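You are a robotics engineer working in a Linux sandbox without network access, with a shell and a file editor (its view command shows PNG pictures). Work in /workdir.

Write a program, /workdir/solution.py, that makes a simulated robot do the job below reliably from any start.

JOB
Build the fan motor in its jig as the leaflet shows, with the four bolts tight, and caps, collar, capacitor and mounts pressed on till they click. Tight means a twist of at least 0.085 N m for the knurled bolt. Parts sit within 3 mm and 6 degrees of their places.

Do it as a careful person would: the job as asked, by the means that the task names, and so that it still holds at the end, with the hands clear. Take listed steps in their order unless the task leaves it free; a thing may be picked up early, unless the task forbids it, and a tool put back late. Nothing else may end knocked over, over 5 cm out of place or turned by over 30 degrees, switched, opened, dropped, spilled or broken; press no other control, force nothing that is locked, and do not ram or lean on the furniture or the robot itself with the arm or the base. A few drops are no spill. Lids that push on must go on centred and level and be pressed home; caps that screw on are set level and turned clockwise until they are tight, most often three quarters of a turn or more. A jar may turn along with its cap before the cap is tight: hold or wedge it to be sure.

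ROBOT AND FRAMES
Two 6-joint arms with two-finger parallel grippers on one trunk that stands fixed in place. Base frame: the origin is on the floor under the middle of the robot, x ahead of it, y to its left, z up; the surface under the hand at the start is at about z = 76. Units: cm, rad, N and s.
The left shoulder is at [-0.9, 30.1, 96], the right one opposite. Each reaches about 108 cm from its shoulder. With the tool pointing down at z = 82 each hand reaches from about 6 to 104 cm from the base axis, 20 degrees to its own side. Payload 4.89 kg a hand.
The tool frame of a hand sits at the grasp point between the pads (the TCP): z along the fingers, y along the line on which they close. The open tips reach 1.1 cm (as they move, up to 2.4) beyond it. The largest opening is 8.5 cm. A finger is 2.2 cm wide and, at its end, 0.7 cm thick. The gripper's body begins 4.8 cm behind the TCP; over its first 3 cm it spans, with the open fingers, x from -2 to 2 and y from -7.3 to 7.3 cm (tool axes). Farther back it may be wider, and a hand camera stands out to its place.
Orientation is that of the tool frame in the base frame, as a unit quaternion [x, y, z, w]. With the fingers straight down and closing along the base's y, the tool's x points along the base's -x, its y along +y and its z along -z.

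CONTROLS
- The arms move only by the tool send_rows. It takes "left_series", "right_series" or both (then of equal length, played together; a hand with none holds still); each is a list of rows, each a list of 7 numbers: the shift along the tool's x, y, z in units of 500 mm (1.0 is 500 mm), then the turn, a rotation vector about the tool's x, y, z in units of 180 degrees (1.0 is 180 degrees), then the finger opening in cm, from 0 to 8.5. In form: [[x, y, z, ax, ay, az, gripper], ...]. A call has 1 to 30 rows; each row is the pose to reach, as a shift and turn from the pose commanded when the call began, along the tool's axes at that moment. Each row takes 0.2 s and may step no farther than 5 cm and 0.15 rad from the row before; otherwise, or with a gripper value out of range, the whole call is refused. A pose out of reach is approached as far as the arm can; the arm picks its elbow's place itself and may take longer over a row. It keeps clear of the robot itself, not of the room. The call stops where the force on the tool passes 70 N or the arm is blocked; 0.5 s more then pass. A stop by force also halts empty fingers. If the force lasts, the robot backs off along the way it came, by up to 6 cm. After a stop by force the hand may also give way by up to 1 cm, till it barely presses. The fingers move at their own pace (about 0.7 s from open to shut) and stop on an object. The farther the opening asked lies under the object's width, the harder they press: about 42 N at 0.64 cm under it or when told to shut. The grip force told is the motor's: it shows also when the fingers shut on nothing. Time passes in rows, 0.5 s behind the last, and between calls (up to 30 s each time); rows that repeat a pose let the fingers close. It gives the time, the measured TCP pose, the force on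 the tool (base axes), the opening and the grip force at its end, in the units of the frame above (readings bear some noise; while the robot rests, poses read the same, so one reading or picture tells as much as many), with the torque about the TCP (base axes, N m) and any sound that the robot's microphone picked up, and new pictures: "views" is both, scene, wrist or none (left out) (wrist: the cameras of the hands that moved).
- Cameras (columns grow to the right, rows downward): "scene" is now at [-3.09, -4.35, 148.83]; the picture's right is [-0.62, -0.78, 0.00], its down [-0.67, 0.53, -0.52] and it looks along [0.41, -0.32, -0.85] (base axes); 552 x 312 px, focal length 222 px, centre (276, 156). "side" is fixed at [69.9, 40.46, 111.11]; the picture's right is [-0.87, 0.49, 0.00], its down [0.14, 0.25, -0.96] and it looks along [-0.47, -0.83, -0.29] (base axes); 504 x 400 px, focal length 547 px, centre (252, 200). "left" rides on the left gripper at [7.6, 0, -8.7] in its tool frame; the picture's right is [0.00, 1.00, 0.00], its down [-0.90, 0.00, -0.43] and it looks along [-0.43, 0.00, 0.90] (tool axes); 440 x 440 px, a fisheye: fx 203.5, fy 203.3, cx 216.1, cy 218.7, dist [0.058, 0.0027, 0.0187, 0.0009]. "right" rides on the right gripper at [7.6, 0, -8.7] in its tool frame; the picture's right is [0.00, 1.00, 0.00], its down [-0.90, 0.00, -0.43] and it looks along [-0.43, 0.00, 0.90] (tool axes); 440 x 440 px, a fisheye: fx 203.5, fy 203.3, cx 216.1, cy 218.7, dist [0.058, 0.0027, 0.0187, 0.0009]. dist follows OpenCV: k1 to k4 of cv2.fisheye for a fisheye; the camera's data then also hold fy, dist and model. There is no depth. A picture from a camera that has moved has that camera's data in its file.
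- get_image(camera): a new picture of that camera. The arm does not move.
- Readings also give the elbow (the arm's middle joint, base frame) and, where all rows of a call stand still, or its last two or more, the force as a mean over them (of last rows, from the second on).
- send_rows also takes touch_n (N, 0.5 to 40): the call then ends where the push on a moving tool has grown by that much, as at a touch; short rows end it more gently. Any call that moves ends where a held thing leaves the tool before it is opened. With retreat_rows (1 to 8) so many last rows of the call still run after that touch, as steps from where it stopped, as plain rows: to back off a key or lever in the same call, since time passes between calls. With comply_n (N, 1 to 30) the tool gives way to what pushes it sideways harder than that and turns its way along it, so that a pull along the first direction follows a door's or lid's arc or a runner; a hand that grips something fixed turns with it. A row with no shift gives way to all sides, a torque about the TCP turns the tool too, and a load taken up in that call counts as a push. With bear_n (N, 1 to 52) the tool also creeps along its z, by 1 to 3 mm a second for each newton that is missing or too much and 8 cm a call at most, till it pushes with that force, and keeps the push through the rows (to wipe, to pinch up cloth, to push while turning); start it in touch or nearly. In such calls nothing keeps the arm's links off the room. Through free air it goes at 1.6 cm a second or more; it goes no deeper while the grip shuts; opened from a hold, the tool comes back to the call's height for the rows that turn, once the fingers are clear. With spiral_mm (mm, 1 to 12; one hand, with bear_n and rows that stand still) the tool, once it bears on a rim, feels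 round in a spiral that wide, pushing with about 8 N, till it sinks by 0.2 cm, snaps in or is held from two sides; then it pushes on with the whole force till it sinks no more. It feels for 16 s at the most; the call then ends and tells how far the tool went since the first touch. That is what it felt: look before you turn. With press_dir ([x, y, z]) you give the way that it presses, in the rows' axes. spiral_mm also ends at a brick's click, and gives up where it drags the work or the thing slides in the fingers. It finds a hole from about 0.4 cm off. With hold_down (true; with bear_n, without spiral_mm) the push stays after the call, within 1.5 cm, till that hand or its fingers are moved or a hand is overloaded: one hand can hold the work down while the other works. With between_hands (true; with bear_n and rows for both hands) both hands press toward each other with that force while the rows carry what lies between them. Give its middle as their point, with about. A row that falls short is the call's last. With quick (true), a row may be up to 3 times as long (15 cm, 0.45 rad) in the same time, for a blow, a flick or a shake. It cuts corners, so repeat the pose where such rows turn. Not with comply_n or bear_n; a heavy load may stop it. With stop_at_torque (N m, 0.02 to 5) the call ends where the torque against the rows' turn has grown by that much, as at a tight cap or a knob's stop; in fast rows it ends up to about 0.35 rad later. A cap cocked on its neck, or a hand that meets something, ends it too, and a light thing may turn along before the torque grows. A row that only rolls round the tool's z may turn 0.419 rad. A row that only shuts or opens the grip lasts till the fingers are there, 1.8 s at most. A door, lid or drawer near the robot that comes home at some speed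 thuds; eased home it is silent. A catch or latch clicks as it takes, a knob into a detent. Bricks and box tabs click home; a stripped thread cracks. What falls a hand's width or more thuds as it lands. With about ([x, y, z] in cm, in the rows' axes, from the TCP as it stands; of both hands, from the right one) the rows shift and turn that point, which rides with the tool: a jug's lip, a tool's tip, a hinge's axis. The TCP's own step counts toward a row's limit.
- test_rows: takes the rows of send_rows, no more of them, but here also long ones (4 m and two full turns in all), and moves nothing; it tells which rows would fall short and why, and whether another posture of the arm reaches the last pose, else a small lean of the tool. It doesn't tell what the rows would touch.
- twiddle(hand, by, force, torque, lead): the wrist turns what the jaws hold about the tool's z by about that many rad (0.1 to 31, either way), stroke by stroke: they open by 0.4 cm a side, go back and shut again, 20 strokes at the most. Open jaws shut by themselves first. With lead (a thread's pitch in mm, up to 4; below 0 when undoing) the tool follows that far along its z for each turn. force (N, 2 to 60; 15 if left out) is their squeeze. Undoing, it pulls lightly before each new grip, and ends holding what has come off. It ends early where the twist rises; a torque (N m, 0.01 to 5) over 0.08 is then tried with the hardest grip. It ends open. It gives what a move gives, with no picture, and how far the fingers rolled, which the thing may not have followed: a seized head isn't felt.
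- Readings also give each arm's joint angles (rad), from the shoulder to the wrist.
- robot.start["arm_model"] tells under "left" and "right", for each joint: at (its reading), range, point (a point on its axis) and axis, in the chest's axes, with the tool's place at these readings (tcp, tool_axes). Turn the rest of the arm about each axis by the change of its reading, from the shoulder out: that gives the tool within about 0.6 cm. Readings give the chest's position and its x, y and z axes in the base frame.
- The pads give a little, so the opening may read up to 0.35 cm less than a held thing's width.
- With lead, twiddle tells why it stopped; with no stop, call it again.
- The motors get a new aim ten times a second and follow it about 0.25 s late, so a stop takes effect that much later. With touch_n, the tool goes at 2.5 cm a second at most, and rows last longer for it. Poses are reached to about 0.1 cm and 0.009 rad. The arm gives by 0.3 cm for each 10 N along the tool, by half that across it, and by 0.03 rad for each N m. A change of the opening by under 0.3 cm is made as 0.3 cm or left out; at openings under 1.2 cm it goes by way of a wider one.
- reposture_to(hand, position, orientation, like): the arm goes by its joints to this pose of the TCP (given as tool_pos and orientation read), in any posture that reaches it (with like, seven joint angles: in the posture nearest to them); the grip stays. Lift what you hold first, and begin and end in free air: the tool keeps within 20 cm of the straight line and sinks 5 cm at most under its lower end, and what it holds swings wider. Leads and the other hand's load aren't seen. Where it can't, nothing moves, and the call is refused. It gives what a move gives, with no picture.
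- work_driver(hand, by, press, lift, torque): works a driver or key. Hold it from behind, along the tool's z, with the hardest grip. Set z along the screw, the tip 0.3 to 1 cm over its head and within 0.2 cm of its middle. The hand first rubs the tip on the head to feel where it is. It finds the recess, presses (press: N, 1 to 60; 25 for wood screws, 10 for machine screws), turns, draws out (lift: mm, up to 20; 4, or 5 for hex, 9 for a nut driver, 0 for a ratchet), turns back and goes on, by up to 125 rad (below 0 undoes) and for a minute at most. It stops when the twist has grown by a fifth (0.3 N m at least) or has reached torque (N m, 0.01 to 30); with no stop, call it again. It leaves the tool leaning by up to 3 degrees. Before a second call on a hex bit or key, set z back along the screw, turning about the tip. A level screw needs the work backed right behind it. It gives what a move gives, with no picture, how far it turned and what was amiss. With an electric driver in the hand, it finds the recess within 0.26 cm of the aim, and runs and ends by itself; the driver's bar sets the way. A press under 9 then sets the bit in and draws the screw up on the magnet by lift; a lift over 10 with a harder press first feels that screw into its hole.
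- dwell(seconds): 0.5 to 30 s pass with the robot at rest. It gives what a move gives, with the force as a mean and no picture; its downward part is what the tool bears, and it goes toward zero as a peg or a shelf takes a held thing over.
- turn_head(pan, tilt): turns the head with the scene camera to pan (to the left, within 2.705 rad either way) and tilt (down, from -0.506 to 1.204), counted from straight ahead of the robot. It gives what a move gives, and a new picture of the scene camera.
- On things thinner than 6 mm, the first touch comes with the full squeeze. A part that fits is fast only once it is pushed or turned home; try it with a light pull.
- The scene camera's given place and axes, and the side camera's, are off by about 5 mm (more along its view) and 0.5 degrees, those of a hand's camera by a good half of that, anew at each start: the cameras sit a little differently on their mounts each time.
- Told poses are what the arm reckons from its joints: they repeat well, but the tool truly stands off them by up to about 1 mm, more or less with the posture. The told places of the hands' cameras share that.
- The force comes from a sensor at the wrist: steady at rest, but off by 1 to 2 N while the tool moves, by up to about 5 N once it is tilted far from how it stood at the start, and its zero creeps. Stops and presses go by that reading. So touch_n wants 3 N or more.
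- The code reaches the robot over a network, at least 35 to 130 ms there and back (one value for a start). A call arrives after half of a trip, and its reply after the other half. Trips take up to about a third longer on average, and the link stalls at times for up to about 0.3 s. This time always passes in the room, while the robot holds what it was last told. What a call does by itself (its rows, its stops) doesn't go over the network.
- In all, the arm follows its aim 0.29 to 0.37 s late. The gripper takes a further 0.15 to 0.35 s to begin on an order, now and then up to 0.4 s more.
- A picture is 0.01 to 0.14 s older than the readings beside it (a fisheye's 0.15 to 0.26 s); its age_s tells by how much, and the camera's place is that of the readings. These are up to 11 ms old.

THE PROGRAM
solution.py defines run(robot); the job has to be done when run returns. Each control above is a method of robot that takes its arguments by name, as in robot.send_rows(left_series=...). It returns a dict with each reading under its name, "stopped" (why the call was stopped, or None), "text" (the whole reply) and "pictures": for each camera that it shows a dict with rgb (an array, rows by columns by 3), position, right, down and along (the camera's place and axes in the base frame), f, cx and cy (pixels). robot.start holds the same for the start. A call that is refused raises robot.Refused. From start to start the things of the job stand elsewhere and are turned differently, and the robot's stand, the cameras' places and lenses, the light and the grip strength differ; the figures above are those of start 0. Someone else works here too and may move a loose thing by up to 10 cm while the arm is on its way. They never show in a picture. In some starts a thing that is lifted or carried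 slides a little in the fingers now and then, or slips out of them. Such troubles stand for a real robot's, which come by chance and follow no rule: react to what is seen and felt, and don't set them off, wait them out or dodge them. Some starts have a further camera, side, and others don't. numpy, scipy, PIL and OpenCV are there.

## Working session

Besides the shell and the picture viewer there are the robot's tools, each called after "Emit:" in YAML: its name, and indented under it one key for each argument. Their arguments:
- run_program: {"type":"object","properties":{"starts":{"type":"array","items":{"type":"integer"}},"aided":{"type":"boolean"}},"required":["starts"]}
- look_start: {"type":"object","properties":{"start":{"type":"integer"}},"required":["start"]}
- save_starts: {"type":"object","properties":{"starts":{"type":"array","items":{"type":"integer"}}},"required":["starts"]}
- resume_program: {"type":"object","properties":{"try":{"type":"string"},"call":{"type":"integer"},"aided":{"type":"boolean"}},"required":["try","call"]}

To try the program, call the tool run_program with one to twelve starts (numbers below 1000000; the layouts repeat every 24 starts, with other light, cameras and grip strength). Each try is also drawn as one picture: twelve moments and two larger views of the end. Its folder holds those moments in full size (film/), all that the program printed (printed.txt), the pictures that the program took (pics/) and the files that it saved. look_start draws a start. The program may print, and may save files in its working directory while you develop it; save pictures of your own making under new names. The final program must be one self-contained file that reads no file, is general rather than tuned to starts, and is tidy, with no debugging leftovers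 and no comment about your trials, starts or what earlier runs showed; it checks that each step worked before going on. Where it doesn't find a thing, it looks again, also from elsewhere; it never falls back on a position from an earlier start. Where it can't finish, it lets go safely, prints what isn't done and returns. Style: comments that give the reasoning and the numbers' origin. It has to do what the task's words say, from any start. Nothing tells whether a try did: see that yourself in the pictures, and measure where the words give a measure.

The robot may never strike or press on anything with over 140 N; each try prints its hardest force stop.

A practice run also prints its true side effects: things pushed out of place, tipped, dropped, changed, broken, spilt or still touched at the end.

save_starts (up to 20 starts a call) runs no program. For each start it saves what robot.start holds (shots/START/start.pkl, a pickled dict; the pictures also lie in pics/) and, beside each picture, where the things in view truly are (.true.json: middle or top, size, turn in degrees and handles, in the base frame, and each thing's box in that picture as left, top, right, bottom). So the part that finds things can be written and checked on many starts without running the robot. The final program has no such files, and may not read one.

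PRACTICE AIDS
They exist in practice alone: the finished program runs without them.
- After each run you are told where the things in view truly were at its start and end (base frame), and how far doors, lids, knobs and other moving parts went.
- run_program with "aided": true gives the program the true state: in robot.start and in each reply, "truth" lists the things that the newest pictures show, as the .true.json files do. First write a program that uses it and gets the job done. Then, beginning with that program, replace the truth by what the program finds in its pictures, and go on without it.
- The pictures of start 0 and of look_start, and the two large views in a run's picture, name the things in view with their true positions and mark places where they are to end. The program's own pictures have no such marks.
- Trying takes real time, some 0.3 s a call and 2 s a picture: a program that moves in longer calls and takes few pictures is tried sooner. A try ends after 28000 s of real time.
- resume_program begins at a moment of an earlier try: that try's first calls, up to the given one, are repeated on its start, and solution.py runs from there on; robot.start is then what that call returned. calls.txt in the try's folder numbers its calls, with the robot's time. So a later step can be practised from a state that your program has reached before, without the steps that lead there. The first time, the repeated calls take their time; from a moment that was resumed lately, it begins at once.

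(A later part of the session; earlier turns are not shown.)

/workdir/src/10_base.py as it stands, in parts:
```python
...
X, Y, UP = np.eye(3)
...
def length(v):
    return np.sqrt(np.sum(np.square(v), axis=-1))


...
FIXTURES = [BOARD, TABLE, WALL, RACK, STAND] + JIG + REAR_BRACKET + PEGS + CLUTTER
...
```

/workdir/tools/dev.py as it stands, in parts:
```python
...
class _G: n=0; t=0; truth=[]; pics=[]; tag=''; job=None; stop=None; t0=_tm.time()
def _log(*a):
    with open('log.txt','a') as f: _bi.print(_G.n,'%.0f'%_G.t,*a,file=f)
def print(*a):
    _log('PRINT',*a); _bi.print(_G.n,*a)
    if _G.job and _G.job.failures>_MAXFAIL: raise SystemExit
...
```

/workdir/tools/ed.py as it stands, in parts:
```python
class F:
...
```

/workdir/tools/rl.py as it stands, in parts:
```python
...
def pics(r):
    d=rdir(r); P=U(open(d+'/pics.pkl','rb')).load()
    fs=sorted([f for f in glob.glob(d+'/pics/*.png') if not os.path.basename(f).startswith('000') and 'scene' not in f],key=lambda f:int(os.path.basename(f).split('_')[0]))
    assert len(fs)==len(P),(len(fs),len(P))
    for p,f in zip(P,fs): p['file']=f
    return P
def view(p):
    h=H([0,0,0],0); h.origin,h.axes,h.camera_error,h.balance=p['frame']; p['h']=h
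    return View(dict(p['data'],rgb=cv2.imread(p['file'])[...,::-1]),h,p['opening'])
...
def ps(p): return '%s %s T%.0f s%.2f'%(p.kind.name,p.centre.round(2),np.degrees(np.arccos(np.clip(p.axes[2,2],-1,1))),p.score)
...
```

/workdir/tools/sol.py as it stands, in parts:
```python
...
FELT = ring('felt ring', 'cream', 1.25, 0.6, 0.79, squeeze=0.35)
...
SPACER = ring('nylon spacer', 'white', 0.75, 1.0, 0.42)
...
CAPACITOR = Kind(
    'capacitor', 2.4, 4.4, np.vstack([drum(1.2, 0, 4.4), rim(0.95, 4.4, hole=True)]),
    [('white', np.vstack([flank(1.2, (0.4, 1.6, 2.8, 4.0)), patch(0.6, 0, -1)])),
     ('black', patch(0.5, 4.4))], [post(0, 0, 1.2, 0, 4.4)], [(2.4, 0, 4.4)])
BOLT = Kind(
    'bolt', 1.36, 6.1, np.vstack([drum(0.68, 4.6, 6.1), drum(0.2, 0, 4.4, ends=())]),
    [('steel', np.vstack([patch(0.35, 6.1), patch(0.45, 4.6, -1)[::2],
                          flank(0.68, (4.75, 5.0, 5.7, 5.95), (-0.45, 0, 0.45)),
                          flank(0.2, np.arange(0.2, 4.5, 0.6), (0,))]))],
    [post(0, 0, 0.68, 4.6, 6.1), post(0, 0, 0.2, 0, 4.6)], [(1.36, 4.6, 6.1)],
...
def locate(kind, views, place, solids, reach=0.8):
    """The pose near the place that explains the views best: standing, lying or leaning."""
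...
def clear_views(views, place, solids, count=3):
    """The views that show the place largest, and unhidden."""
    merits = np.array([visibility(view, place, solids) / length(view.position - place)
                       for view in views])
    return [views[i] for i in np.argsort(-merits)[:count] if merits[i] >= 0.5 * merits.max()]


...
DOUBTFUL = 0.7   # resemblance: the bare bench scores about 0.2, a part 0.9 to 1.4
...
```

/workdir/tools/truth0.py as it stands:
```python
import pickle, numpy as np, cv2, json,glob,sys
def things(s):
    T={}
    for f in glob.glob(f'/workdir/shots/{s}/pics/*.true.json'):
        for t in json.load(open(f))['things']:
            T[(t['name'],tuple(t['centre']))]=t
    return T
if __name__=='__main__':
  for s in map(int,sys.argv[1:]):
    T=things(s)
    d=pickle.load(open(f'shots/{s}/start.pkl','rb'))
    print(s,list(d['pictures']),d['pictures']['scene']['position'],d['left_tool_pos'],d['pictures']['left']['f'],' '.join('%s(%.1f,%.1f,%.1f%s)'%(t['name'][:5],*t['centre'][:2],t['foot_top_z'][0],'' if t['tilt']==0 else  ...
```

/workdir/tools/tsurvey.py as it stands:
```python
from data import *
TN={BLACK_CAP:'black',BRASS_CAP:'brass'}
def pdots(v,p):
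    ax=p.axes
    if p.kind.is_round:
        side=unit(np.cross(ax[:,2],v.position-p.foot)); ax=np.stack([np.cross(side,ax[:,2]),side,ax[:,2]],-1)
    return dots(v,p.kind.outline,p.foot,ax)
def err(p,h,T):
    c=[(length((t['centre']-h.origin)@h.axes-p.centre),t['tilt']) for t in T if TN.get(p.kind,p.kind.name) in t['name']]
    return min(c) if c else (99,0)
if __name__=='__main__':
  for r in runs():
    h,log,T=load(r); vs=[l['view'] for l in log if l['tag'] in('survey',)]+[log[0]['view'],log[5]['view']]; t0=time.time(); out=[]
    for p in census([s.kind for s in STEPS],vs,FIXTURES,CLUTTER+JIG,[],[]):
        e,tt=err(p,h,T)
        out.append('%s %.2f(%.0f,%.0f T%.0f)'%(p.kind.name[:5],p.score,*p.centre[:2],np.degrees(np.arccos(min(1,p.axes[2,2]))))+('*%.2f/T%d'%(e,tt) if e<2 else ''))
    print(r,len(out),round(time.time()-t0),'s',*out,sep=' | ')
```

```bash
cd /workdir && cat src/70_bench.py src/80_job.py
```

```text
# --------------------------------------------------------------------------------------------------
# Knowing the bench
# --------------------------------------------------------------------------------------------------

UNSEEN = box((-22, 30), (-40, 48), (-60, 13))   # any part, even the standing rotor, is under this
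MOTOR = np.array([0.0, 0.0, 3.0])
STATIONS = [(1, -17), (-15, -19), (-15, 1), (-15, 22), (4, 30), (5, 12)]
FAR_STATIONS = [(17, -14), (0, -32), (-10, 36), (18, 27), (17, 7)]


class Bench:
    """Both hands, and what they know of the things on the bench."""

    def __init__(self, robot):
        self.robot = robot
        self.hands = [Hand(robot, 'right'), Hand(robot, 'left')]   # the one nearer the jig first
        self.unparked = list(self.hands)
        self.steps = list(STEPS)   # those still to do
        self.fitted = []
        self.loose = None          # None while nothing is known of the loose parts
        self.refuted = []          # what looked like a part from afar, but not from close by

    def structure(self):
        return FIXTURES + [solid for part in self.fitted for solid in part.solids()]

    def solids(self, but=None):
        found = self.structure()
        if self.loose is None:
            return found + [UNSEEN]
        for part in self.loose:
            if part is not but:
                found += part.solids()
                if part.kind is ROTOR and part.upright:   # it topples at the lightest touch
                    found += [post(*part.foot[:2], 2.2, -1, part.foot[2] + 6.5),
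                              post(*part.foot[:2], 1.0, -1, part.foot[2] + 13)]
        return found

    def go(self, hand, position, axes, opening=None):
        """Sends the other arm home and this one to the pose. Fingers shut first, but open last."""
        for other in self.unparked:
            if other is not hand:
                other.park(self.solids())
        self.unparked = [hand]
        opening = hand.asked_opening if opening is None else opening
        hand.asked_opening = min(opening, hand.asked_opening)
        hand.travel(position, axes, self.solids())
        if opening > hand.asked_opening:
            hand.grip(opening)

    def look(self, hand, target, distance, earlier=(), size=3.0, **wishes):
        opening = WIDE_OPEN if size > 2.9 else hand.asked_opening
        pose = viewpoint(hand, target, distance, self.solids(), opening, earlier, size, **wishes)
        self.go(hand, *pose, opening)
        return hand.picture()

    def find_frame(self):
        """Finds the bench roughly, then to a few millimetres. Returns the view that showed it."""
        views = [View(data) for data in self.robot.start['pictures'].values()]
        for pan in (0.0, -0.7, 0.7, 0.0):
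            _, yaw, origin = rough_bench(views)
            for hand in self.hands:
                hand.origin, hand.axes = origin, turn(UP, yaw)
            # The right hand is nearer the bolts, so it is preferred while it reaches the jig.
            self.hands.sort(key=lambda hand: (max(length((origin - SHOULDER * hand.mirror)[:2]), 83),
                                              hand.name != 'right'))
            hand = self.hands[0]
            view = self.look(hand, MOTOR, 26)
            offset, score = bench_offset(view, 2.2, 0.05)
            if score > 0.2:   # a true fit scores about 0.35, a false one about 0.1
                hand.origin, hand.axes = hand.to_base(offset[:3], turn(UP, offset[3]))
                return View(view.data, hand, view.opening)
            views.append(View(self.robot.turn_head(pan=pan, tilt=0.85)['pictures']['scene']))
        raise Trouble('the board with the jig is not to be seen')

    def calibrate(self, hand, views):
        misfit = adjust(hand, views, [bench_offset(view, 0.9, 0.004)[0][:3] for view in views])
        if misfit > 0.6:   # sound fits leave about 0.3 pixels
            raise Trouble('the jig does not look as expected')

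    def measure_jig(self, hand):
        """Fits the hand's bench frame and camera to close views of the jig from all sides."""
        views = []
        for distance, lean in ((24, 0), (17, 0), (17, 0), (18, 0.5), (18, 0.5), (24, 0)):
            views.append(self.look(hand, MOTOR, distance, views[-3:], lean=lean))
        self.calibrate(hand, views)
        return views

    def overviews(self, stations):
        """Pictures from high over the stations, a little to the front to see behind the board."""
        self.loose, views = None, []
        for station in stations + RANDOM.uniform(-1.5, 1.5, (len(stations), 2)):
            side = UP - 0.35 * X if station[0] < -12 else None
            for hand in self.hands:
                try:
                    views.append(self.look(hand, np.append(station, 0), 25, side=side))
                    break
                except Trouble as trouble:
                    print(f'The {hand.name} hand cannot look there: {trouble}')
        return views

    def take_stock(self, views=None):
        """Finds the loose parts. For missing ones it looks farther out, and round the motor."""
        views = views or self.overviews([(-3, -2)] + STATIONS)
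        found, shunned = [], CLUTTER + JIG
        for search in range(5):
            wanted = [seat.kind for seat in self.steps]
            for part in found:
                wanted.remove(part.kind)
            if not wanted:
                break
            if search == 1:
                views += self.overviews(FAR_STATIONS)
                for side in heading(np.arange(4) * np.pi / 2):
                    views.append(self.look(self.hands[0], MOTOR, 20, side=UP + 0.5 * side))
            if search == 3:   # last, since much in the motor looks like a part
                shunned = CLUTTER
            self.loose = found + census(wanted, views, self.structure(), shunned,
                                        found + self.fitted, self.refuted)
            for part in self.loose[len(found):]:
                if not is_sure(part):
                    self.examine(part)
            found = self.loose

    def check_stock(self, views):
        """Someone may have moved a part, perhaps into the hands' way. Its old place tells."""
        for part in self.loose:
            others = [solid for solid in self.solids(but=part) if solid not in (BOARD, TABLE)]
            good = [view for view in views if length(view.position - part.body) < 26
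                    and visibility(view, part.body, others, 0.6) > 0.9]
            if good and refine(part, good, 0.4, count=40).score < 0.55 * part.score:
                self.loose = None
                raise Trouble(f'the {part.kind.name} has been moved')

    def examine(self, part):
        """Measures a loose part from close by. Returns its new record, or None, and the views."""
        kind, holder = part.kind, holder_of(part)
        size = kind.width if holder and kind is BOLT else max(kind.width, kind.height)
        hand = min(self.hands, key=lambda hand: max(
            length(hand.posture(part.body + 8 * UP, DOWNWARD)[1:3]), STRETCH_MAX + 3))
        target = part.body if kind is BOLT else part.centre
        views = []
        for _ in range(1 if holder else 2):
            views.append(self.look(hand, target, 14 + 0.5 * size, views, 0.6 + 0.6 * size))
        if holder:
            found = refine(part, views, 0.25)
        else:
            found = locate(kind, views, part.body, self.structure())
        if not holder and not (found.upright and is_sure(found)) and found.score > DOUBTFUL - 0.15:
            # A look at its end tells which way round it lies.
            side = UP + 0.9 * unit(found.axes[:, 2] * [1, 1, 0] + 0.1 * RANDOM.standard_normal(3))
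            views.append(self.look(hand, target, 14 + 0.5 * size, (), 0.6 + 0.6 * size, side=side))
            found = max((locate(kind, views, found.body, self.structure(), reach)
                         for reach in (0.3, 0.8)), key=lambda found: found.score)
        self.loose.remove(part)
        if found.score < DOUBTFUL + 0.1 * (not holder):
            self.refuted.append(part)
            return None, views
        self.loose.append(found)
        return found, views
# --------------------------------------------------------------------------------------------------
# The job
# --------------------------------------------------------------------------------------------------

TOUCH = 4            # just over what the force sensor is off by while the tool moves
HEIGHT_PLAY = 0.15   # half of what the job allows; fingertips tell heights to about 0.05
BOLT_TORQUE = 0.085  # N m
TORQUE_NOISE = 0.012


class Job(Bench):
    """Handles the parts."""

    failures = 0   # in the step at hand

    def stance(self, hand, point, opening, slides=(0,)):
        """The freest upright pose with the fingertips at the point, or slid along their edges."""
        lean, spin, slide = grid(np.r_[0:0.3:0.02], np.arange(24) * np.pi / 12, slides).T
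        axes = turn(np.cross(hand.outward(point), UP), lean) @ turn(UP, spin) @ DOWNWARD
        positions = point + slide[:, None] * axes[..., 0] - tip_depth(opening) * axes[..., 2]
        cost = 10 * lean + 5 * np.abs(axes[:, 2, 0]) + np.abs(slide)
        cost[~hand.reaches(positions, axes) | ~hand.reaches(positions + 5 * UP, axes)] = np.inf
        if np.isinf(cost.min()):
            raise Trouble('the jig is out of reach')
        positions, axes, cost = (a[cost < cost.min() + 1] for a in (positions, axes, cost))
        room = hand.clearance(positions + UP, axes, opening, self.solids(), enough=0.8)
        roll = hand.posture(positions, axes)[:, 5]
        best = np.argmin(cost + 3 * (0.8 - room) ** 2 + 0.02 * effort(hand, positions, axes)
                         + 0.3 * np.maximum(np.abs(roll) - 1.5, 0))
        return positions[best], axes[best]

    def feel(self, point, opening, rise, slides=(0,)):
        """Comes down on the point from so far above it. Returns how much higher the tips touch."""
        hand = self.hands[0]
        position, axes = self.stance(hand, point, opening, slides)
        self.go(hand, position + rise * UP, axes, opening)
        hand.line(position - 0.6 * UP, step=0.3, touch=TOUCH)
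        return hand.tips()[2] - point[2]

    def settle_in(self):
        """Finds the bench and the parts, and calibrates the hands at the jig."""
        views = [self.find_frame()]
        main, helper = self.hands
        self.hands = [main]
        views += self.overviews(STATIONS)
        self.calibrate(main, views)
        self.take_stock(views)
        views = self.measure_jig(main)
        excess = self.feel(BOSS_TOP * UP, 1.8, 1.5)
        main.shift(3 * UP)
        if abs(excess) > 0.3:
            raise Trouble('the rear bracket is not felt where it is seen')
        adjust(main, views, np.zeros((len(views), 3)), main.origin[2] + excess)
        helper.origin, helper.axes = main.origin, main.axes
        # Close to one shoulder, all is within that arm's reach and the other would meet it.
        if length((main.origin - SHOULDER * main.mirror)[:2]) > 60:
            try:
                self.measure_jig(helper)
                self.hands.append(helper)
            except Trouble as trouble:
                print(f'Going on without the {helper.name} hand: {trouble}.')

    # Picking and placing

    def ways_to_rest(self, kind, solids):
        """The goals at which a part can wait to be taken anew, the handiest first."""
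        spots = free_spots(self.hands[0], kind, solids)
        taken = [holder_of(part) for part in self.loose or []]
        goals = [seated(seat) for seat in HOLDERS if seat.kind is kind and seat not in taken]
        if kind not in (ROTOR, BOLT):
            goals.append(standing(kind, spots))
        return goals + [lying(kind, spots)] * kind.is_round

    def best_move(self, part, first_goal=None):
        """A move to the first goal, or else to a place where the part is easier to take."""
        solids = self.solids(but=part)
        goals = self.ways_to_rest(part.kind, solids)
        for goal in [first_goal] * bool(first_goal) + goals:
            best = None
            for hand in self.hands:   # the helper is only called if it does clearly better
                bound = best.cost - 0.6 if best else COST_MAX
                if bound > 0:
                    best = plan(hand, part, goal, solids, goal is goals[-1], bound,
                                0.4 * self.failures) or best
            if best:
                return best
        return None

    def pick(self, move, part, views):
        """Takes the part, after a last look from just above it."""
        hand, kind = move.hand, part.kind
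        position, axes = tool_pose(move.held, move.start)
        way = unit(UP - axes[2, 1] * axes[:, 1])   # upward, along the pads
        top = max(solid.corners()[:, 2].max() for solid in part.solids())
        tips = position + axes[:, 2] * tip_depth(move.width)
        rise = top - tips[2] + 2.0
        self.go(hand, position + rise * way, axes, move.opening)
        view = hand.picture()
        seen = refine(part, [view], 0.6, count=150)
        if refine(part, [view], 0.1, count=40).score < max(0.55 * part.score, seen.score - 0.15):
            raise Trouble(f'the {kind.name} has moved')
        correction = refine(part, views + [view, view], 0.1, count=40).centre - part.centre
        hand.line(position + correction + (rise - 1.0) * way)
        flat = kind.height < 0.3 and not holder_of(part)   # the tips then have to touch the bench
        hand.line(position + correction - 0.3 * flat * UP, step=0.4, rest=2, touch=TOUCH)
        miss = (hand.pose()[0] - position - correction) @ axes
        if length(miss) > 0.3:
            hand.shift(rise * way)
            raise Trouble(f'the fingers met something on their way to the {kind.name}')
        width = hand.grip(move.width - kind.squeeze)
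        if not -min(0.4, kind.squeeze) < width - move.width < 0.25:
            hand.grip(move.opening)
            hand.shift(rise * way)
            raise Trouble(f'the fingers shut to {width:.2f} cm on the {kind.name}')
        # The pads centre the part between them; along them it stays where it was.
        hand.held = Part(kind, move.held.foot - miss * [1, 0, 1], move.held.axes)
        self.loose.remove(part)
        hand.shift(lift_of(holder_of(part)) * UP, step=1.0)

    def place(self, move):
        """Lowers the held part until it bears, feeling for the hole if need be, and lets it go."""
        hand, seat, kind = move.hand, move.seat, move.end.kind
        position, axes = tool_pose(hand.held, move.end)
        lift = lift_of(seat)
        self.go(hand, position + lift * UP, axes)
        hand.line(position - (0.2 if seat else 0.05) * UP, step=0.25, touch=TOUCH)
        for spiral_mm in (0, 3, 4, 4, None) if seat else (None,):
            off = hand.pose()[0] - position
            short, astray = off[2], length(off[:2]) > 0.6
            if short < (seat.caught - seat.home if seat else 0.7) and not astray:
                break
            if spiral_mm is None or astray or short > lift - 0.4:
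                hand.line(hand.pose()[0] + max(lift - short, 1) * UP, step=1.0)
                raise Trouble(f'the {kind.name} does not go down to its place')
            hand.bear(10, spiral_mm)
            hand.line(hand.pose()[0])
            hand.line(np.append(hand.pose()[0][:2], position[2] - 0.2), step=0.25, touch=TOUCH)
        if seat and seat.fit == 'tight':   # fingertips alone would catch on the shaft's end
            for force in (20, 30, 40, 50, 52, 52):
                if short > 3:
                    hand.bear(force)
                    short = hand.pose()[0][2] - position[2]
            hand.line(hand.pose()[0])
        hand.held = None
        hand.grip(move.opening)
        top = max(move.end.foot[2] + short + kind.height, seat.mouth if seat else kind.width)
        hand.shift((top + 1.5 - hand.tips()[2]) * UP, step=1.5)
        return short

    def set_aside(self, move):
        self.place(move)
        end = move.end
        if end.axes[2, 2] > 0.3 and not move.seat:   # it has righted itself
            end = resting(end.kind, end.centre * [1, 1, 0], tilt_to(end.axes[:, 2]).T @ end.axes)
        self.loose.append(end)

    def put_down(self, move):
        """Sets the part aside that a hand still holds after a move went wrong."""
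        hand, held, solids = move.hand, move.hand.held, self.solids()
        for goal in self.ways_to_rest(held.kind, solids):
            if hand.grip(hand.asked_opening) < move.width - min(0.4, 0.8 * held.kind.squeeze):
                hand.held = self.loose = None   # it has dropped, and may lie anywhere
                return
            options = Options(hand, -held.foot[None] @ held.axes, held.axes.T[None], move.width, goal)
            columns, costs = options.cheapest(np.array([0]), np.array([COST_MAX]), move.opening, solids)
            if np.isfinite(costs[0]):
                move.end, move.seat = options.parts[columns[0]], goal.seat
                try:
                    return self.set_aside(move)
                except Trouble as trouble:
                    print(f'Not set aside there: {trouble}.')
                    if not hand.held:
                        self.loose = None
                        return
        # Failing all that, it is lowered onto a free spot as it hangs.
        axes = hand.aimed_pose()[1]
        spot = free_spots(hand, held.kind, solids)[0] - axes @ held.centre
        self.go(hand, spot + (held.kind.height / 2 + 3) * UP, axes)
        hand.line(spot, step=0.4, touch=TOUCH)
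        hand.held = self.loose = None
        hand.grip(move.opening)
        hand.shift((held.kind.height + 2) * UP)

    # Pressing and screwing

    def press_home(self, seat, short):
        """Pushes the part home with the fingertips. Returns how far its top is felt too high."""
        hand, top = self.hands[0], np.array([*seat.at, seat.home + seat.kind.height])
        rise = max(short, seat.mouth - top[2]) + 0.8
        slides = (-0.6, -0.3, 0, 0.3, 0.6) if seat.kind is MOUNT else (0,)
        excess = self.feel(top, seat.tips, rise, slides)
        forces = {'loose': [10, 20], 'thread': []}.get(seat.fit, [20, 30, 40, 50, 52])
        clicked = seat.fit != 'click'
        while forces and excess > -2 * HEIGHT_PLAY:
            clicked = clicked or any(hand.heard_click for hand in self.hands)
            if clicked and excess < 0.6 * HEIGHT_PLAY:
                break
            hand.bear(forces[0])
            before, excess = excess, hand.tips()[2] - top[2]
            if before - excess < 0.15:
                forces.pop(0)
        hand.line(hand.pose()[0] + (rise - excess + 0.5) * UP, step=1.5)
        return excess

    def tighten(self, seat):
        """Screws a bolt in by its knurled head. Returns the twist that it has taken."""
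        hand, opening = self.hands[0], BOLT.width + 0.8
        # The pads take the head's upper part, so that the fingers' links pass over the shaft.
        position, axes = self.stance(hand, np.array([*seat.at, 9.2]), opening)
        self.go(hand, position + 2 * UP, axes, opening)
        blocked, twist = hand.line(position, step=0.4, rest=2, touch=TOUCH), 0.0

        def roll_left():
            return ROLL_MAX + hand.posture(*hand.aimed_pose())[5]

        for _ in range(0 if blocked else 12):   # the thread takes about six turns
            # A light grip runs the bolt down; the hand sinks with it, 0.7 mm a turn.
            hand.roll_back(position, 2 * ROLL_MAX - roll_left(), opening, BOLT.width - 0.6)
            if not hand.roll(2 * ROLL_MAX, sink=0.04, stop_at_torque=0.055):
                continue
            # The hardest grip tightens it in short steps. The pads slip on the knurl before the
            # thread comes to harm, so the twist that counts is that of the highest readings.
            hand.roll_back(position, max(3 - roll_left(), 0), opening, 0.0)
            readings = [0.0]
            while len(readings) < 18 and twist < BOLT_TORQUE + 3 * TORQUE_NOISE:
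                hand.roll(0.15)
                readings.append(hand.reading('ft_torque')[2])
                twist = np.mean(sorted(readings)[-2:])
                if len(readings) > 3 and twist < 0.04:
                    break
            if twist > BOLT_TORQUE + TORQUE_NOISE:
                break
        hand.grip(opening)
        hand.shift(2.5 * UP)
        return twist

    # The steps

    def confirm(self, part):
        found, views = self.examine(part)
        if not found:
            self.loose = None
            raise Trouble(f'the {part.kind.name} is no longer where it was seen')
        if not self.failures:
            self.check_stock(views)
        return found, views

    def bring(self, seat, patience):
        """Moves a part for the seat: onto it if it can, else to where it is easier to take.

        Returns how far over its home it was let go, or None if it is not there yet."""
        if not any(part.kind is seat.kind for part in self.loose or []):
            self.take_stock()
        parts = [part for part in self.loose if part.kind is seat.kind]
        if not parts:
            self.failures += 2
            raise Trouble(f'the {seat.kind.name} is not to be seen')
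        # Of two alike, the one nearer the jig goes first: the growing motor will hem it in.
        part, views = self.confirm(min(parts, key=lambda part: length(part.centre)))
        lean_max = LEAN_MAX if seat.kind is BOLT or not patience else 0.3
        move = self.best_move(part, None if part.leaning else seated(seat, lean_max))
        neighbours = sorted((other for other in self.loose if other is not part),
                            key=lambda other: other.distance(part.centre) - other.kind.height / 2)
        for neighbour in neighbours[:3]:
            if not move:
                part, views = self.confirm(neighbour)
                move = self.best_move(part)
        if not move:
            raise Trouble(f'the fingers cannot get at the {seat.kind.name}')
        try:
            self.pick(move, part, views)
            for hand in self.hands:
                hand.heard_click = False
            return self.place(move) if move.seat is seat else self.set_aside(move)
        except Trouble:
            if move.hand.held:
                self.put_down(move)
            raise

    def do_step(self, seat):
        """Brings a part to the seat and makes it fast, trying again where that fails."""
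        name, short, self.failures = seat.kind.name, None, 0
        for hand in self.hands:
            hand.barred.clear()
        for attempt in range(20):
            try:
                if short is None:
                    short = self.bring(seat, patience=attempt < 4)
                    continue
                tight = seat.fit != 'thread' or self.tighten(seat) > BOLT_TORQUE + TORQUE_NOISE
                short = self.press_home(seat, short)
                if short < -HEIGHT_PLAY:
                    short = self.loose = None
                    raise Trouble(f'the {name} is not felt in its place')
                if not tight or short > HEIGHT_PLAY:
                    raise Trouble(f'the {name} is loose or too high ({short:.2f} cm)')
                return
            except Trouble as trouble:
                self.failures += 1
                if self.failures > 8 or any(hand.held for hand in self.hands):
                    raise
                if self.failures % 3 == 0 and short is None:
                    self.loose = None
                print(f'Trying again: {trouble}.')
        raise Trouble(f'the {name} could not be brought to its place')

    def build(self):
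        self.settle_in()
        while self.steps:
            self.do_step(self.steps[0])
            self.fitted.append(self.steps.pop(0).part())

    def leave(self):
        """Takes the hands clear. What one of them still holds is first lowered until it bears."""
        for hand in self.unparked:
            if hand.held:
                hand.shift(-30 * UP, step=0.4, touch=TOUCH)
                hand.held = None
                hand.grip(hand.opening() + 1)
            hand.shift(2 * UP)
            hand.park(self.solids())


def run(robot):
    job = Job(robot)
    for stage in (job.build, job.leave):
        try:
            stage()
        except Trouble as trouble:
            print(f'Stopped: {trouble}.')
    undone = ', '.join(seat.kind.name for seat in job.steps)
    print(f'Not fitted: {undone}.' if undone else 'The fan motor is built.')
```

```bash
cd /workdir && cat tools/dev.py tools/mk.sh tools/build.py tools/L tools/S tools/ed.py tools/rl.py; ls tools; nproc; free -g
```

```text
# ---- development wrapper ----
import pickle as _pk, time as _tm, os as _os, traceback as _tb, builtins as _bi
np.set_printoptions(precision=2,suppress=True,linewidth=200)
_KN={s.kind.name:s.kind for s in STEPS}; _TN={'black cap':'black','brass cap':'brass'}
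class _P(_pk.Pickler):
    def persistent_id(s,o): return o.name if isinstance(o,Kind) else None
class _U(_pk.Unpickler):
    def persistent_load(s,n): return _KN[n]
def _dump(o,f): _P(open(f,'wb')).dump(o)
def _pt(p): return None if p is None else (p.kind,p.foot,p.axes,p.score)
class _G: n=0; t=0; truth=[]; pics=[]; tag=''; job=None; stop=None; t0=_tm.time()
def _log(*a):
    with open('log.txt','a') as f: _bi.print(_G.n,'%.0f'%_G.t,*a,file=f)
def print(*a):
    _log('PRINT',*a); _bi.print(_G.n,*a)
    if _G.job and _G.job.failures>_MAXFAIL: raise SystemExit
class _Proxy:
    def __init__(s,r): s.r=r; s.start=r.start; s.Refused=r.Refused
    def __getattr__(s,k):
        def f(**a):
            try: r=getattr(s.r,k)(**a)
            except s.Refused as e: _log('REFUSED',k,e); raise
            _G.n+=1; _G.t=r.get('time',_G.t)
            if r.get('pictures'): _G.truth=r.get('truth',[])
            ex=[l[:230] for l in r['text'].split('\n') if l and not l.startswith(('left_','right_','chest','time','head','left joints','right joints','truth'))]
            if k!='get_image' and ex and not (len(ex)<3 and ('as was asked' in ' '.join(ex) or 'amount asked' in ' '.join(ex)) and 'heard' not in ' '.join(ex)): _log('   ',k,{x:a[x] for x in a if 'series' not in x and x!='press_dir'},*ex)
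            return r
        return f
def _terr(hand,p):
    c=[((t['centre']-hand.origin)@hand.axes-p.centre,t['tilt']) for t in _G.truth if _TN.get(p.kind.name,p.kind.name) in t['name']]
    return 'TRUE%s T%d'%min(c,key=lambda e:length(e[0])) if c else ''
def _ps(p): return '%s %s T%.0f s%.2f'%(p.kind.name,p.centre,np.degrees(np.arccos(np.clip(p.axes[2,2],-1,1))),p.score)
def _wrap(cls,name):
    def d(f):
        o=getattr(cls,name); setattr(cls,name,lambda s,*a,**k:f(o,s,*a,**k))
    return d
@_wrap(Hand,'picture')
def _(o,s):
    v=o(s); _G.pics.append(dict(n=_G.n,tag=_G.tag,hand=s.name,data={k:x for k,x in v.data.items() if k!='rgb'},opening=v.opening,frame=(s.origin,s.axes,s.camera_error,s.balance),held=_pt(s.held),truth=_G.truth)); return v
@_wrap(Hand,'bear')
def _(o,s,*a,**k):
    r=o(s,*a,**k); _log('   bear',a,s.tips(),s.force(),s.opening()); return r
@_wrap(Hand,'line')
def _(o,s,*a,**k):
    if k.get('touch') and s.held and _G.tag=='place' and _INHAND:
        s.picture(); _G.tag='placing'; p,ax=s.pose(); _log('   inhand',_terr(s,Part(s.held.kind,p+ax@s.held.foot,ax@s.held.axes)),'w',s.opening())
    r=o(s,*a,**k)
    if k.get('touch') and (r or s.held):
        p,ax=s.pose(); _log('   touch',r,*(('foot',p+ax@s.held.foot) if s.held else ('tips',s.tips())),s.force())
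    return r
_INHAND=True
@_wrap(Job,'tighten')
def _(o,s,seat):
    r=o(s,seat); _log('   tight %.3f'%r); return r
@_wrap(Bench,'take_stock')
def _(o,s,*a):
    _G.tag='survey'; o(s,*a); _log('STOCK',len(s.loose),'/',len(s.steps),' | '.join('%s(%.0f,%.0f T%.0f %.2f)'%(p.kind.name[:5],*p.centre[:2],np.degrees(np.arccos(np.clip(p.axes[2,2],-1,1))),p.score) for p in s.loose))
@_wrap(Bench,'examine')
def _(o,s,p):
    _G.tag=p.kind.name; r=o(s,p); _log(' exam',*((_ps(r[0]),_terr(s.hands[0],r[0])) if r[0] else ('REFUTED',_ps(p)))); return r
@_wrap(Job,'pick')
def _(o,s,m,p,v):
    L=[np.degrees(np.arccos(np.clip(-tool_pose(m.held,e)[1][2,2],-1,1))) for e in (m.start,m.end)]
    _log(' pick',m.hand.name,'c%.1f L%.0f/%.0f op%.1f'%(m.cost,*L,m.opening-m.width),'held',m.held.foot-[0,0,tip_depth(m.width)],'to',m.end.foot,'T%.0f'%np.degrees(np.arccos(min(1,m.end.axes[2,2]))))
    o(s,m,p,v); _log('   w',m.hand.opening(),m.hand.reading('gripper_force'),'miss',m.held.foot-m.hand.held.foot)
@_wrap(Job,'place')
def _(o,s,m,*a,**k):
    _G.tag='place'; return o(s,m,*a,**k)
@_wrap(Job,'do_step')
def _(o,s,seat):
    i=STEPS.index(seat); _log('STEP',i,seat.kind.name,'real %.0f'%(_tm.time()-_G.t0),'cpu %.0f'%_tm.process_time())
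    _dump(dict(hands=[{k:x for k,x in h.__dict__.items() if k not in('robot','reply','body')} for h in s.hands],unparked=[h.name for h in s.unparked],i=i,loose=s.loose and [_pt(p) for p in s.loose],n=_G.n),'state_%d.pkl'%_G.n)
    if i==_G.stop: raise SystemExit
    if _NOBOLTS and seat.kind is BOLT:
        b=[p for p in s.loose or [] if p.kind is BOLT]
        if b: s.loose.remove(b[0]); s.fitted.append(b[0])
        return
    o(s,seat)
@_wrap(Job,'settle_in')
def _(o,s):
    _G.job=s
    if _RESUME:
        st=_U(open('/workdir/runs/%s/state_%d.pkl'%_RESUME[:2],'rb')).load(); r=s.robot.dwell(seconds=0.5); H={h.name:h for h in s.hands}
        for d in st['hands']: H[d['name']].__dict__.update(d); H[d['name']].reply=r
        s.hands=[H[d['name']] for d in st['hands']]; s.unparked=[H[n] for n in st['unparked']]; s.steps=STEPS[st['i']:]; s.fitted=[x.part() for x in STEPS[:st['i']]]
        s.loose=st['loose'] and [Part(*p) for p in st['loose']]; _G.n=st['n']+1; _G.stop=_RESUME[2]
        if len(_RESUME)>3:
            _G.n=_RESUME[3]+1; s.loose=None; s.unparked=list(s.hands)
            for h in s.hands: h.aim=h.base_pose(); h.asked_opening=h.opening(); h.held=None
    else:
        o(s)
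        for h in s.hands: _log('FRAME',h.name,h.origin,np.degrees(np.arctan2(h.axes[1,0],h.axes[0,0])).round(2),h.camera_error*[1,1,1,100,100,100])
_RESUME=None; _NOBOLTS=False; _MAXFAIL=4
_run=run
def run(robot):
    if 'right_tool_pos' not in robot.start: robot.start.update(robot.dwell(seconds=0.5))
    try: _run(_Proxy(robot))
    except SystemExit: pass
    except Exception: print(_tb.format_exc()[-700:])
    finally: _dump(_G.pics,'pics.pkl'); _log('END real %.0f cpu %.0f'%(_tm.time()-_G.t0,_tm.process_time()))
#!/bin/bash
# usage: mk.sh 'python overrides'
cd /workdir; cat tools/dev.py > tmp/dev1.py; echo "$1" >> tmp/dev1.py; python3 tools/build.py tmp/dev1.py; python3 -c "import ast;ast.parse(open('/workdir/solution.py').read())"; date
import glob,sys
src='\n\n'.join(open(f).read() for f in sorted(glob.glob('/workdir/src/[0-9]*.py')))
open('/workdir/tools/sol.py','w').write(src)
if len(sys.argv)>1:
    open('/workdir/solution.py','w').write(src+('' if sys.argv[1]=='final' else '\n\n'+open(sys.argv[1]).read()))
#!/bin/bash
awk -v a=$2 -v b=$3 '$1>=a && $1<=b' /workdir/runs/$1/log.txt | grep -v "^[0-9]* [0-9]* *send_rows {[^}]*} stops so far: [0-9]*, the hardest at [0-9]* N$" | cut -c1-${4:-220}
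#!/bin/bash
# S step glob
for d in /workdir/runs/$2; do echo "== $(basename $d)"; awk -v s=$1 '$3=="STEP"{on=($4==s)} on&&$3!="STEP"' $d/log.txt | grep -v "send_rows {[^}]*} stops so far: [0-9]*, the hardest at [0-9]* N$" | grep -E "${3:-.}" | cut -c1-${4:-170}; done
class F:
    def __init__(s,n):
        import glob; s.p=glob.glob('/workdir/src/%s*'%n)[0] if n[0].isdigit() else '/workdir/'+n; s.s=open(s.p).read()
    def r(s,a,b):
        assert s.s.count(a)==1,(s.p,s.s.count(a),a); s.s=s.s.replace(a,b); open(s.p,'w').write(s.s); return s
    def between(s,a,b,new):
        i=s.s.index(a); j=s.s.index(b,i) if b else len(s.s); s.s=s.s[:i]+new+s.s[j:]; open(s.p,'w').write(s.s); return s
from tsurvey import *
KN={s.kind.name:s.kind for s in STEPS}
class U(pickle.Unpickler):
    def persistent_load(s,n): return KN[n]
def rdir(r): return glob.glob('/workdir/runs/%s*'%r)[0]
def pics(r):
    d=rdir(r); P=U(open(d+'/pics.pkl','rb')).load()
    fs=sorted([f for f in glob.glob(d+'/pics/*.png') if not os.path.basename(f).startswith('000') and 'scene' not in f],key=lambda f:int(os.path.basename(f).split('_')[0]))
    assert len(fs)==len(P),(len(fs),len(P))
    for p,f in zip(P,fs): p['file']=f
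    return P
def view(p):
    h=H([0,0,0],0); h.origin,h.axes,h.camera_error,h.balance=p['frame']; p['h']=h
    return View(dict(p['data'],rgb=cv2.imread(p['file'])[...,::-1]),h,p['opening'])
def true(p,name): return [((t['centre']-p['frame'][0])@p['frame'][1],t['tilt'],t['yaw']) for t in p['truth'] if name in t['name']]
def ps(p): return '%s %s T%.0f s%.2f'%(p.kind.name,p.centre.round(2),np.degrees(np.arccos(np.clip(p.axes[2,2],-1,1))),p.score)
class FakeRobot:
    start={h+k:v for h in ('left_','right_') for k,v in (('tool_pos',[0,0,0]),('orientation',[0,1,0,0]),('grip_width',8.5))}
def job_at(r,n):
    st=U(open(rdir(r)+'/state_%d.pkl'%n,'rb')).load(); j=Job(FakeRobot); Hs={h.name:h for h in j.hands}
    for d in st['hands']: Hs[d['name']].__dict__.update({k:x for k,x in d.items() if k!='body'})
    j.hands=[Hs[d['name']] for d in st['hands']]; j.steps=STEPS[st['i']:]; j.fitted=[x.part() for x in STEPS[:st['i']]]; j.loose=st['loose'] and [Part(*p) for p in st['loose']]
    return j
L
S
__pycache__
aid.py
ba.py
build.py
cam.py
data.py
dev.py
ed.py
exp.py
lay.py
meas.py
mk.sh
mont.py
mot.py
rl.py
sol.py
tplan.py
trep.py
truth0.py
tsurvey.py
2
               total        used        free      shared  buff/cache   available
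Mem:               3           0           3           0           0           3
Swap:              0           0           0
```

```bash
cd /workdir && cat tools/trep.py tools/tsurvey.py | head -90; ./py tools/lay.py 2>&1 | cut -c1-200; ls runs | tail -8
```

```text
# repeatability of locate on the examine pictures of runs
from rl import *
import re
def cases(r,only=None):
    P=pics(r); out=[]; i=0
    for l in open(rdir(r)+'/log.txt'):
        if ' STEP ' in l: i=int(l.split()[3])
        m=re.match(r'(\d+) \d+  exam ([a-z ]+) \[(.*?)\] T(\d+)',l)
        if m and (not only or only(m[2],int(m[4]))):
            n=int(m[1]); k=KN[m[2]]; Q=[p for p in P if n-7<p['n']<=n and p['tag']==m[2]][-3:]
            c=np.array(m[3].split(),float); t=true(Q[-1],TN.get(k,k.name))
            if holder_of(Part(k,c-k.height/2*UP,np.eye(3))) or len(Q)<2: continue
            out.append((r,n,k,Q,c,min(t,key=lambda x:length(x[0]-c)) if t else (c,int(m[4]),0),FIXTURES+[s for x in STEPS[:i] for s in x.part().solids()]))
    return out
def test(C,reps=4):
    for r,n,k,Q,c,t,S in C:
        vs=[view(p) for p in Q]; t0=time.time(); b=locate(k,vs,c,S,1.2).body; F=[locate(k,vs,b+RANDOM.uniform(-.4,.4,3),S) for _ in range(reps)]
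        print(r[-10:],n,k.name[:6],'T%d'%t[1],'%.1fs'%((time.time()-t0)/(reps+1)),' | '.join('e%.2f T%.0f y%.0f s%.2f'%(length(f.centre-t[0]),np.degrees(np.arccos(np.clip(f.axes[2,2],-1,1))),np.degrees(np.arctan2(*f.axes[1::-1,2 if k.is_round else 0]))%(360 if k.is_round and not k.reversible else 90 if k is STATOR else 180),f.score) for f in F))
if __name__=='__main__':
    for r in sys.argv[1:]: test(cases(r,lambda n,T:T or n in('stator','front bracket','rotor')))
def show(C,half=50,sc=2):
    ims=[]
    for r,n,k,Q,c,t,S in C:
        vs=[view(p) for p in Q]; f=locate(k,vs,locate(k,vs,c,S,1.2).body,S); print(r,n,ps(f),t)
        for v in vs:
            ims.append(crop(v,f.centre,half,sc,pdots(v,f),text='%d %.2f'%(n,refine(f,[v],0.01,count=5).score)))
            v.data=dict(v.data,rgb=np.dstack([v.likeness(p) for p in ([x for x,_ in k.patches]*3)[:3]]).__mul__(255).astype(np.uint8)); ims.append(crop(v,f.centre,half,sc))
        while len(ims)%6: ims.append(ims[-1]*0)
    mont(ims,6)
from data import *
TN={BLACK_CAP:'black',BRASS_CAP:'brass'}
def pdots(v,p):
    ax=p.axes
    if p.kind.is_round:
        side=unit(np.cross(ax[:,2],v.position-p.foot)); ax=np.stack([np.cross(side,ax[:,2]),side,ax[:,2]],-1)
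    return dots(v,p.kind.outline,p.foot,ax)
def err(p,h,T):
    c=[(length((t['centre']-h.origin)@h.axes-p.centre),t['tilt']) for t in T if TN.get(p.kind,p.kind.name) in t['name']]
    return min(c) if c else (99,0)
if __name__=='__main__':
  for r in runs():
    h,log,T=load(r); vs=[l['view'] for l in log if l['tag'] in('survey',)]+[log[0]['view'],log[5]['view']]; t0=time.time(); out=[]
    for p in census([s.kind for s in STEPS],vs,FIXTURES,CLUTTER+JIG,[],[]):
        e,tt=err(p,h,T)
        out.append('%s %.2f(%.0f,%.0f T%.0f)'%(p.kind.name[:5],p.score,*p.centre[:2],np.degrees(np.arccos(min(1,p.axes[2,2]))))+('*%.2f/T%d'%(e,tt) if e<2 else ''))
    print(r,len(out),round(time.time()-t0),'s',*out,sep=' | ')
0 [ 44.5 -38. ] 0 blac(-7,7) brac(-17,-12) frob(7,-12) nyls(-8,23) rotr(4,15) shac(-1,13) sleb(-20,14) sleb(-17,26) stas(4,34)
1 [65.4  4.6] 45 blac(-16,-4) brac(-19,-13 T46) frob(10,-19 T10) frob(10,-19 T10) nyls(-12,21) nyls(-12,21) rotr(9,27) shac(-2,-17) shac(-2,-17) sleb(-6,6) sleb(-18,11) sleb(-5,6) stas(1,35) stas(2,35
2 [76.   8.2] 45 blac(-11,-2) brac(-3,8) frob(8,-19 T12) nyls(-14,23) rotr(10,22) shac(-18,-21) sleb(-2,-9) sleb(-3,14) stas(5,15)
3 [65.4 11.7] 45 blac(-13,31 T24) brac(-16,11) frob(5,-13) nyls(-16,-3) rotr(6,26) shac(-18,-26) sleb(-5,5) sleb(-4,24) stas(4,12)
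4 [72.5 18.8] 45 blac(-3,21) brac(-10,0) frob(6,-17) nyls(-19,27) rotr(2,31) shac(-1,10) sleb(-18,-7) sleb(-1,16) stas(9,19)
5 [72.5 11.7] 45 blac(-14,25) brac(-9,-12) frob(7,-14) nyls(-14,12) rotr(9,23) shac(-20,-2 T90) sleb(-8,3) sleb(-19,17) stas(5,12)
6 [72.5 -2.4] 45 blac(-15,30 T42) brac(-16,-26) frob(6,-12) nyls(-20,21 T90) rotr(5,25) shac(-20,-3 T90) shac(-20,-3 T90) sleb(-18,10) sleb(-6,-10) stas(4,11) stas(4,11)
7 [69. -6.] 45 blac(-13,11) brac(-9,-7) frob(6,-16) nyls(-13,-4) rotr(5,23) shac(-9,3) sleb(-5,17) sleb(-13,23) stas(2,15)
8 [79.6 -2.4] 45 blac(1,17) brac(-4,-12) frob(6,-18) nyls(-3,11) rotr(1,35) shac(-17,-7) sleb(-10,-11) sleb(-15,-2) stas(9,18)
9 [76.   8.2] 45 blac(-4,7) brac(-15,11) frob(7,-17) nyls(-20,-4 T90) rotr(2,15) shac(-17,-15) sleb(-19,22 T90) sleb(-9,4) stas(4,33)
10 [79.6 11.7] 45 blac(-11,2) brac(-6,-3) frob(6,-19) nyls(-18,30) rotr(4,26) shac(-16,-23) sleb(-14,-4) sleb(-13,-9) stas(8,13)
11 [79.6 -2.4] 45 blac(-17,19) brac(-17,-2) frob(3,-19) nyls(-1,17) rotr(11,3) shac(-4,-20) sleb(-4,25) sleb(-5,30) stas(7,32 T14)
12 [76.   8.2] 45 blac(-4,29) brac(-9,-12) frob(3,-15) nyls(-5,14) rotr(9,20) shac(-1,13) sleb(-2,8) sleb(-1,21) stas(8,30 T19)
13 [79.6 11.7] 45 blac(-18,31 T24) brac(-4,6) frob(2,14) nyls(-18,20) rotr(5,22) shac(-15,1) sleb(-2,23) sleb(-20,5) stas(3,31 T15)
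14 [84.5  2. ] 0 blac(-11,27) brac(-16,14) frob(7,-14) nyls(-17,24) rotr(2,30) shac(-4,-19) sleb(-15,-9) sleb(-15,7) stas(9,24)
15 [69.  15.2] 45 blac(-7,30 T25) brac(-18,12) frob(6,-19) nyls(-16,-4) rotr(1,32) shac(-18,4) sleb(-11,-21) sleb(-18,26) stas(8,15)
16 [69.   8.2] 45 blac(-18,17) brac(-15,-24) frob(6,-14) nyls(-18,6) rotr(8,22) shac(-16,-1) sleb(-8,32 T180) sleb(-5,-7) stas(8,14)
17 [76.  15.3] 45 blac(-16,19) brac(-6,-18) frob(3,-17) nyls(-2,10) rotr(3,33) shac(-13,-27) sleb(-18,31 T90) sleb(1,20) stas(8,16)
18 [65.4  4.6] 45 blac(-11,27) brac(-8,-11) frob(7,12) nyls(1,14) rotr(8,32) shac(-19,-14 T44) sleb(-5,17) sleb(-16,1) stas(7,23)
19 [65.4  4.6] 45 blac(-1,16) brac(-7,-11) frob(4,-11) nyls(-13,17) rotr(9,28) shac(-8,-0) sleb(-15,-6) sleb(-8,7) stas(9,17)
20 [79.6  4.6] 45 blac(-19,19 T39) brac(-5,7) frob(8,-16 T14) nyls(-10,25) rotr(10,15) shac(-4,-7) sleb(-6,23) sleb(-3,26) stas(6,32 T5)
21 [76.  15.3] 45 blac(-18,29 T30) brac(-17,-10) frob(4,-17) nyls(-18,14) rotr(20,21 T92) rouc(-16,2 T90) shac(-18,-16) sleb(-4,11) sleb(-3,21) stas(3,12)
22 [76.   8.2] 45 blac(-8,30 T35) brac(-13,-18) frob(3,-15) nyls(-2,30) rotr(6,29) shac(-17,-12) sleb(-3,11) sleb(-9,-3) stas(8,19)
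23 [69.   8.2] 45 blac(-8,30 T25) brac(-10,-10) frob(6,-15) nyls(-14,1) rotr(20,19 T90) shac(-14,-25) sleb(1,21) sleb(-4,21) stas(7,33)
024_start7
025_start7
026_start7
027_start7
028_start0
028_start14
028_start25
028_start45
```

```bash
cd /workdir && cat > tmp/t1.py <<'E'
from rl import *
for r in ('028_start0','028_start14','028_start25'):
    P=pics(r); vs=[view(p) for p in P if p['held'] is None]
    for pl in ((-16.7,0,0),(-16.7,3,0),(-16.7,-3,0)):
        pl=np.array(pl,float); V=clear_views(vs,pl+0.7*UP,FIXTURES)
        print(r,pl,[round(float(length(v.position-pl))) for v in V],*[ps(locate(k,V,pl,FIXTURES)) for k in (CAPACITOR,SPACER,BOLT,FELT)],sep=' | ')
E
./py tmp/t1.py
```

```text
028_start0 | [-16.7   0.    0. ] | [15, 16, 16] | capacitor [-16.81  -1.25   1.2 ] T90 s0.71 | nylon spacer [-16.34   0.04   0.75] T90 s0.66 | bolt [-16.21  -1.04   0.68] T90 s0.64 | felt ring [-16.79  -0.14   0.3 ] T0 s0.66
028_start0 | [-16.7   3.    0. ] | [14, 15, 15] | capacitor [-16.8    2.89   1.2 ] T90 s0.72 | nylon spacer [-17.12   3.36   0.75] T90 s0.69 | bolt [-16.21   2.05   0.68] T90 s0.60 | felt ring [-16.49   3.78   0.3 ] T0 s0.65
028_start0 | [-16.7  -3.    0. ] | [14, 16, 16] | capacitor [-16.54  -1.74   1.2 ] T90 s0.64 | nylon spacer [-16.46  -2.91   0.5 ] T0 s0.64 | bolt [-17.46  -0.79   0.68] T90 s0.56 | felt ring [-16.92  -3.88   0.3 ] T0 s0.63
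028_start14 | [-16.7   0.    0. ] | [13, 15, 15] | capacitor [-17.35  -0.97   1.2 ] T90 s0.61 | nylon spacer [-16.35  -2.43   0.5 ] T0 s0.53 | bolt [-17.7   -5.05   0.68] T90 s0.49 | felt ring [-16.62   0.73   0.3 ] T0 s0.47
028_start14 | [-16.7   3.    0. ] | [11, 14, 15] | capacitor [-16.44   2.75   0.4 ] T76 s0.51 | nylon spacer [-16.98   3.37   0.5 ] T0 s0.57 | bolt [-16.36   2.03   0.68] T90 s0.56 | felt ring [-16.56   3.85   0.3 ] T0 s0.63
028_start14 | [-16.7  -3.    0. ] | [15, 15, 16] | capacitor [-17.4   -0.94   1.2 ] T90 s0.74 | nylon spacer [-16.58  -4.06   0.75] T90 s0.60 | bolt [-16.28  -1.85   0.68] T90 s0.53 | felt ring [-16.8   -3.72   0.3 ] T0 s0.61
028_start25 | [-16.7   0.    0. ] | [15, 16, 16] | capacitor [-17.35  -0.44   1.2 ] T90 s0.62 | nylon spacer [-17.19  -0.62   0.75] T90 s0.69 | bolt [-17.41  -2.71   0.68] T90 s0.59 | felt ring [-17.39  -0.33   1.25] T90 s0.60
028_start25 | [-16.7   3.    0. ] | [15, 15, 16] | capacitor [-16.64   2.79   1.2 ] T90 s0.65 | nylon spacer [-17.23   3.55   0.75] T90 s0.64 | bolt [-16.3   -0.54   0.68] T90 s0.58 | felt ring [-16.5    3.76   0.3 ] T0 s0.65
028_start25 | [-16.7  -3.    0. ] | [15, 16, 16] | capacitor [-17.37  -1.46   1.2 ] T90 s0.60 | nylon spacer [-17.09  -1.41   0.75] T90 s0.68 | bolt [-16.4    1.13   0.68] T90 s0.60 | felt ring [-17.34  -1.12   1.25] T90 s0.63
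```

```bash
cd /workdir && cat > tmp/e.py <<'E'
from ed import F
F('70').r("""        if found.score < DOUBTFUL + 0.1 * (not holder):
""","""        # Where the search has been in vain, a poorer likeness has to do; the fingers will tell.
        if found.score < DOUBTFUL + 0.08 * (not holder and self.failures < 3):
""").r("""        self.refuted = []          # what looked like a part from afar, but not from close by
""","""        self.refuted = []          # what looked like a part from afar, but not from close by
        self.failures = 0          # in the step at hand
""")
F('80').r("""    failures = 0   # in the step at hand

""","").r("""            self.failures += 2
""","""            self.failures += 2
            self.refuted.clear()
""").r("""        except Trouble as trouble:
            print(f'Stopped: {trouble}.')
""","""        except Exception as trouble:   # whatever it was, the hands still have to let go and leave
            print(f'Stopped: {trouble}.')
""")
F('tools/dev.py').r("""    _log('PRINT',*a); _bi.print(_G.n,*a)
""","""    _log('PRINT',*a); _bi.print(_G.n,*a)
    if str(a[0]).startswith('Stopped'): _log(_tb.format_exc()[-900:].replace('\\n',' | '))
""")
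E
./py tmp/e.py && tools/mk.sh '_MAXFAIL=5'
```

```text
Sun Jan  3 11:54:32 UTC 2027
```

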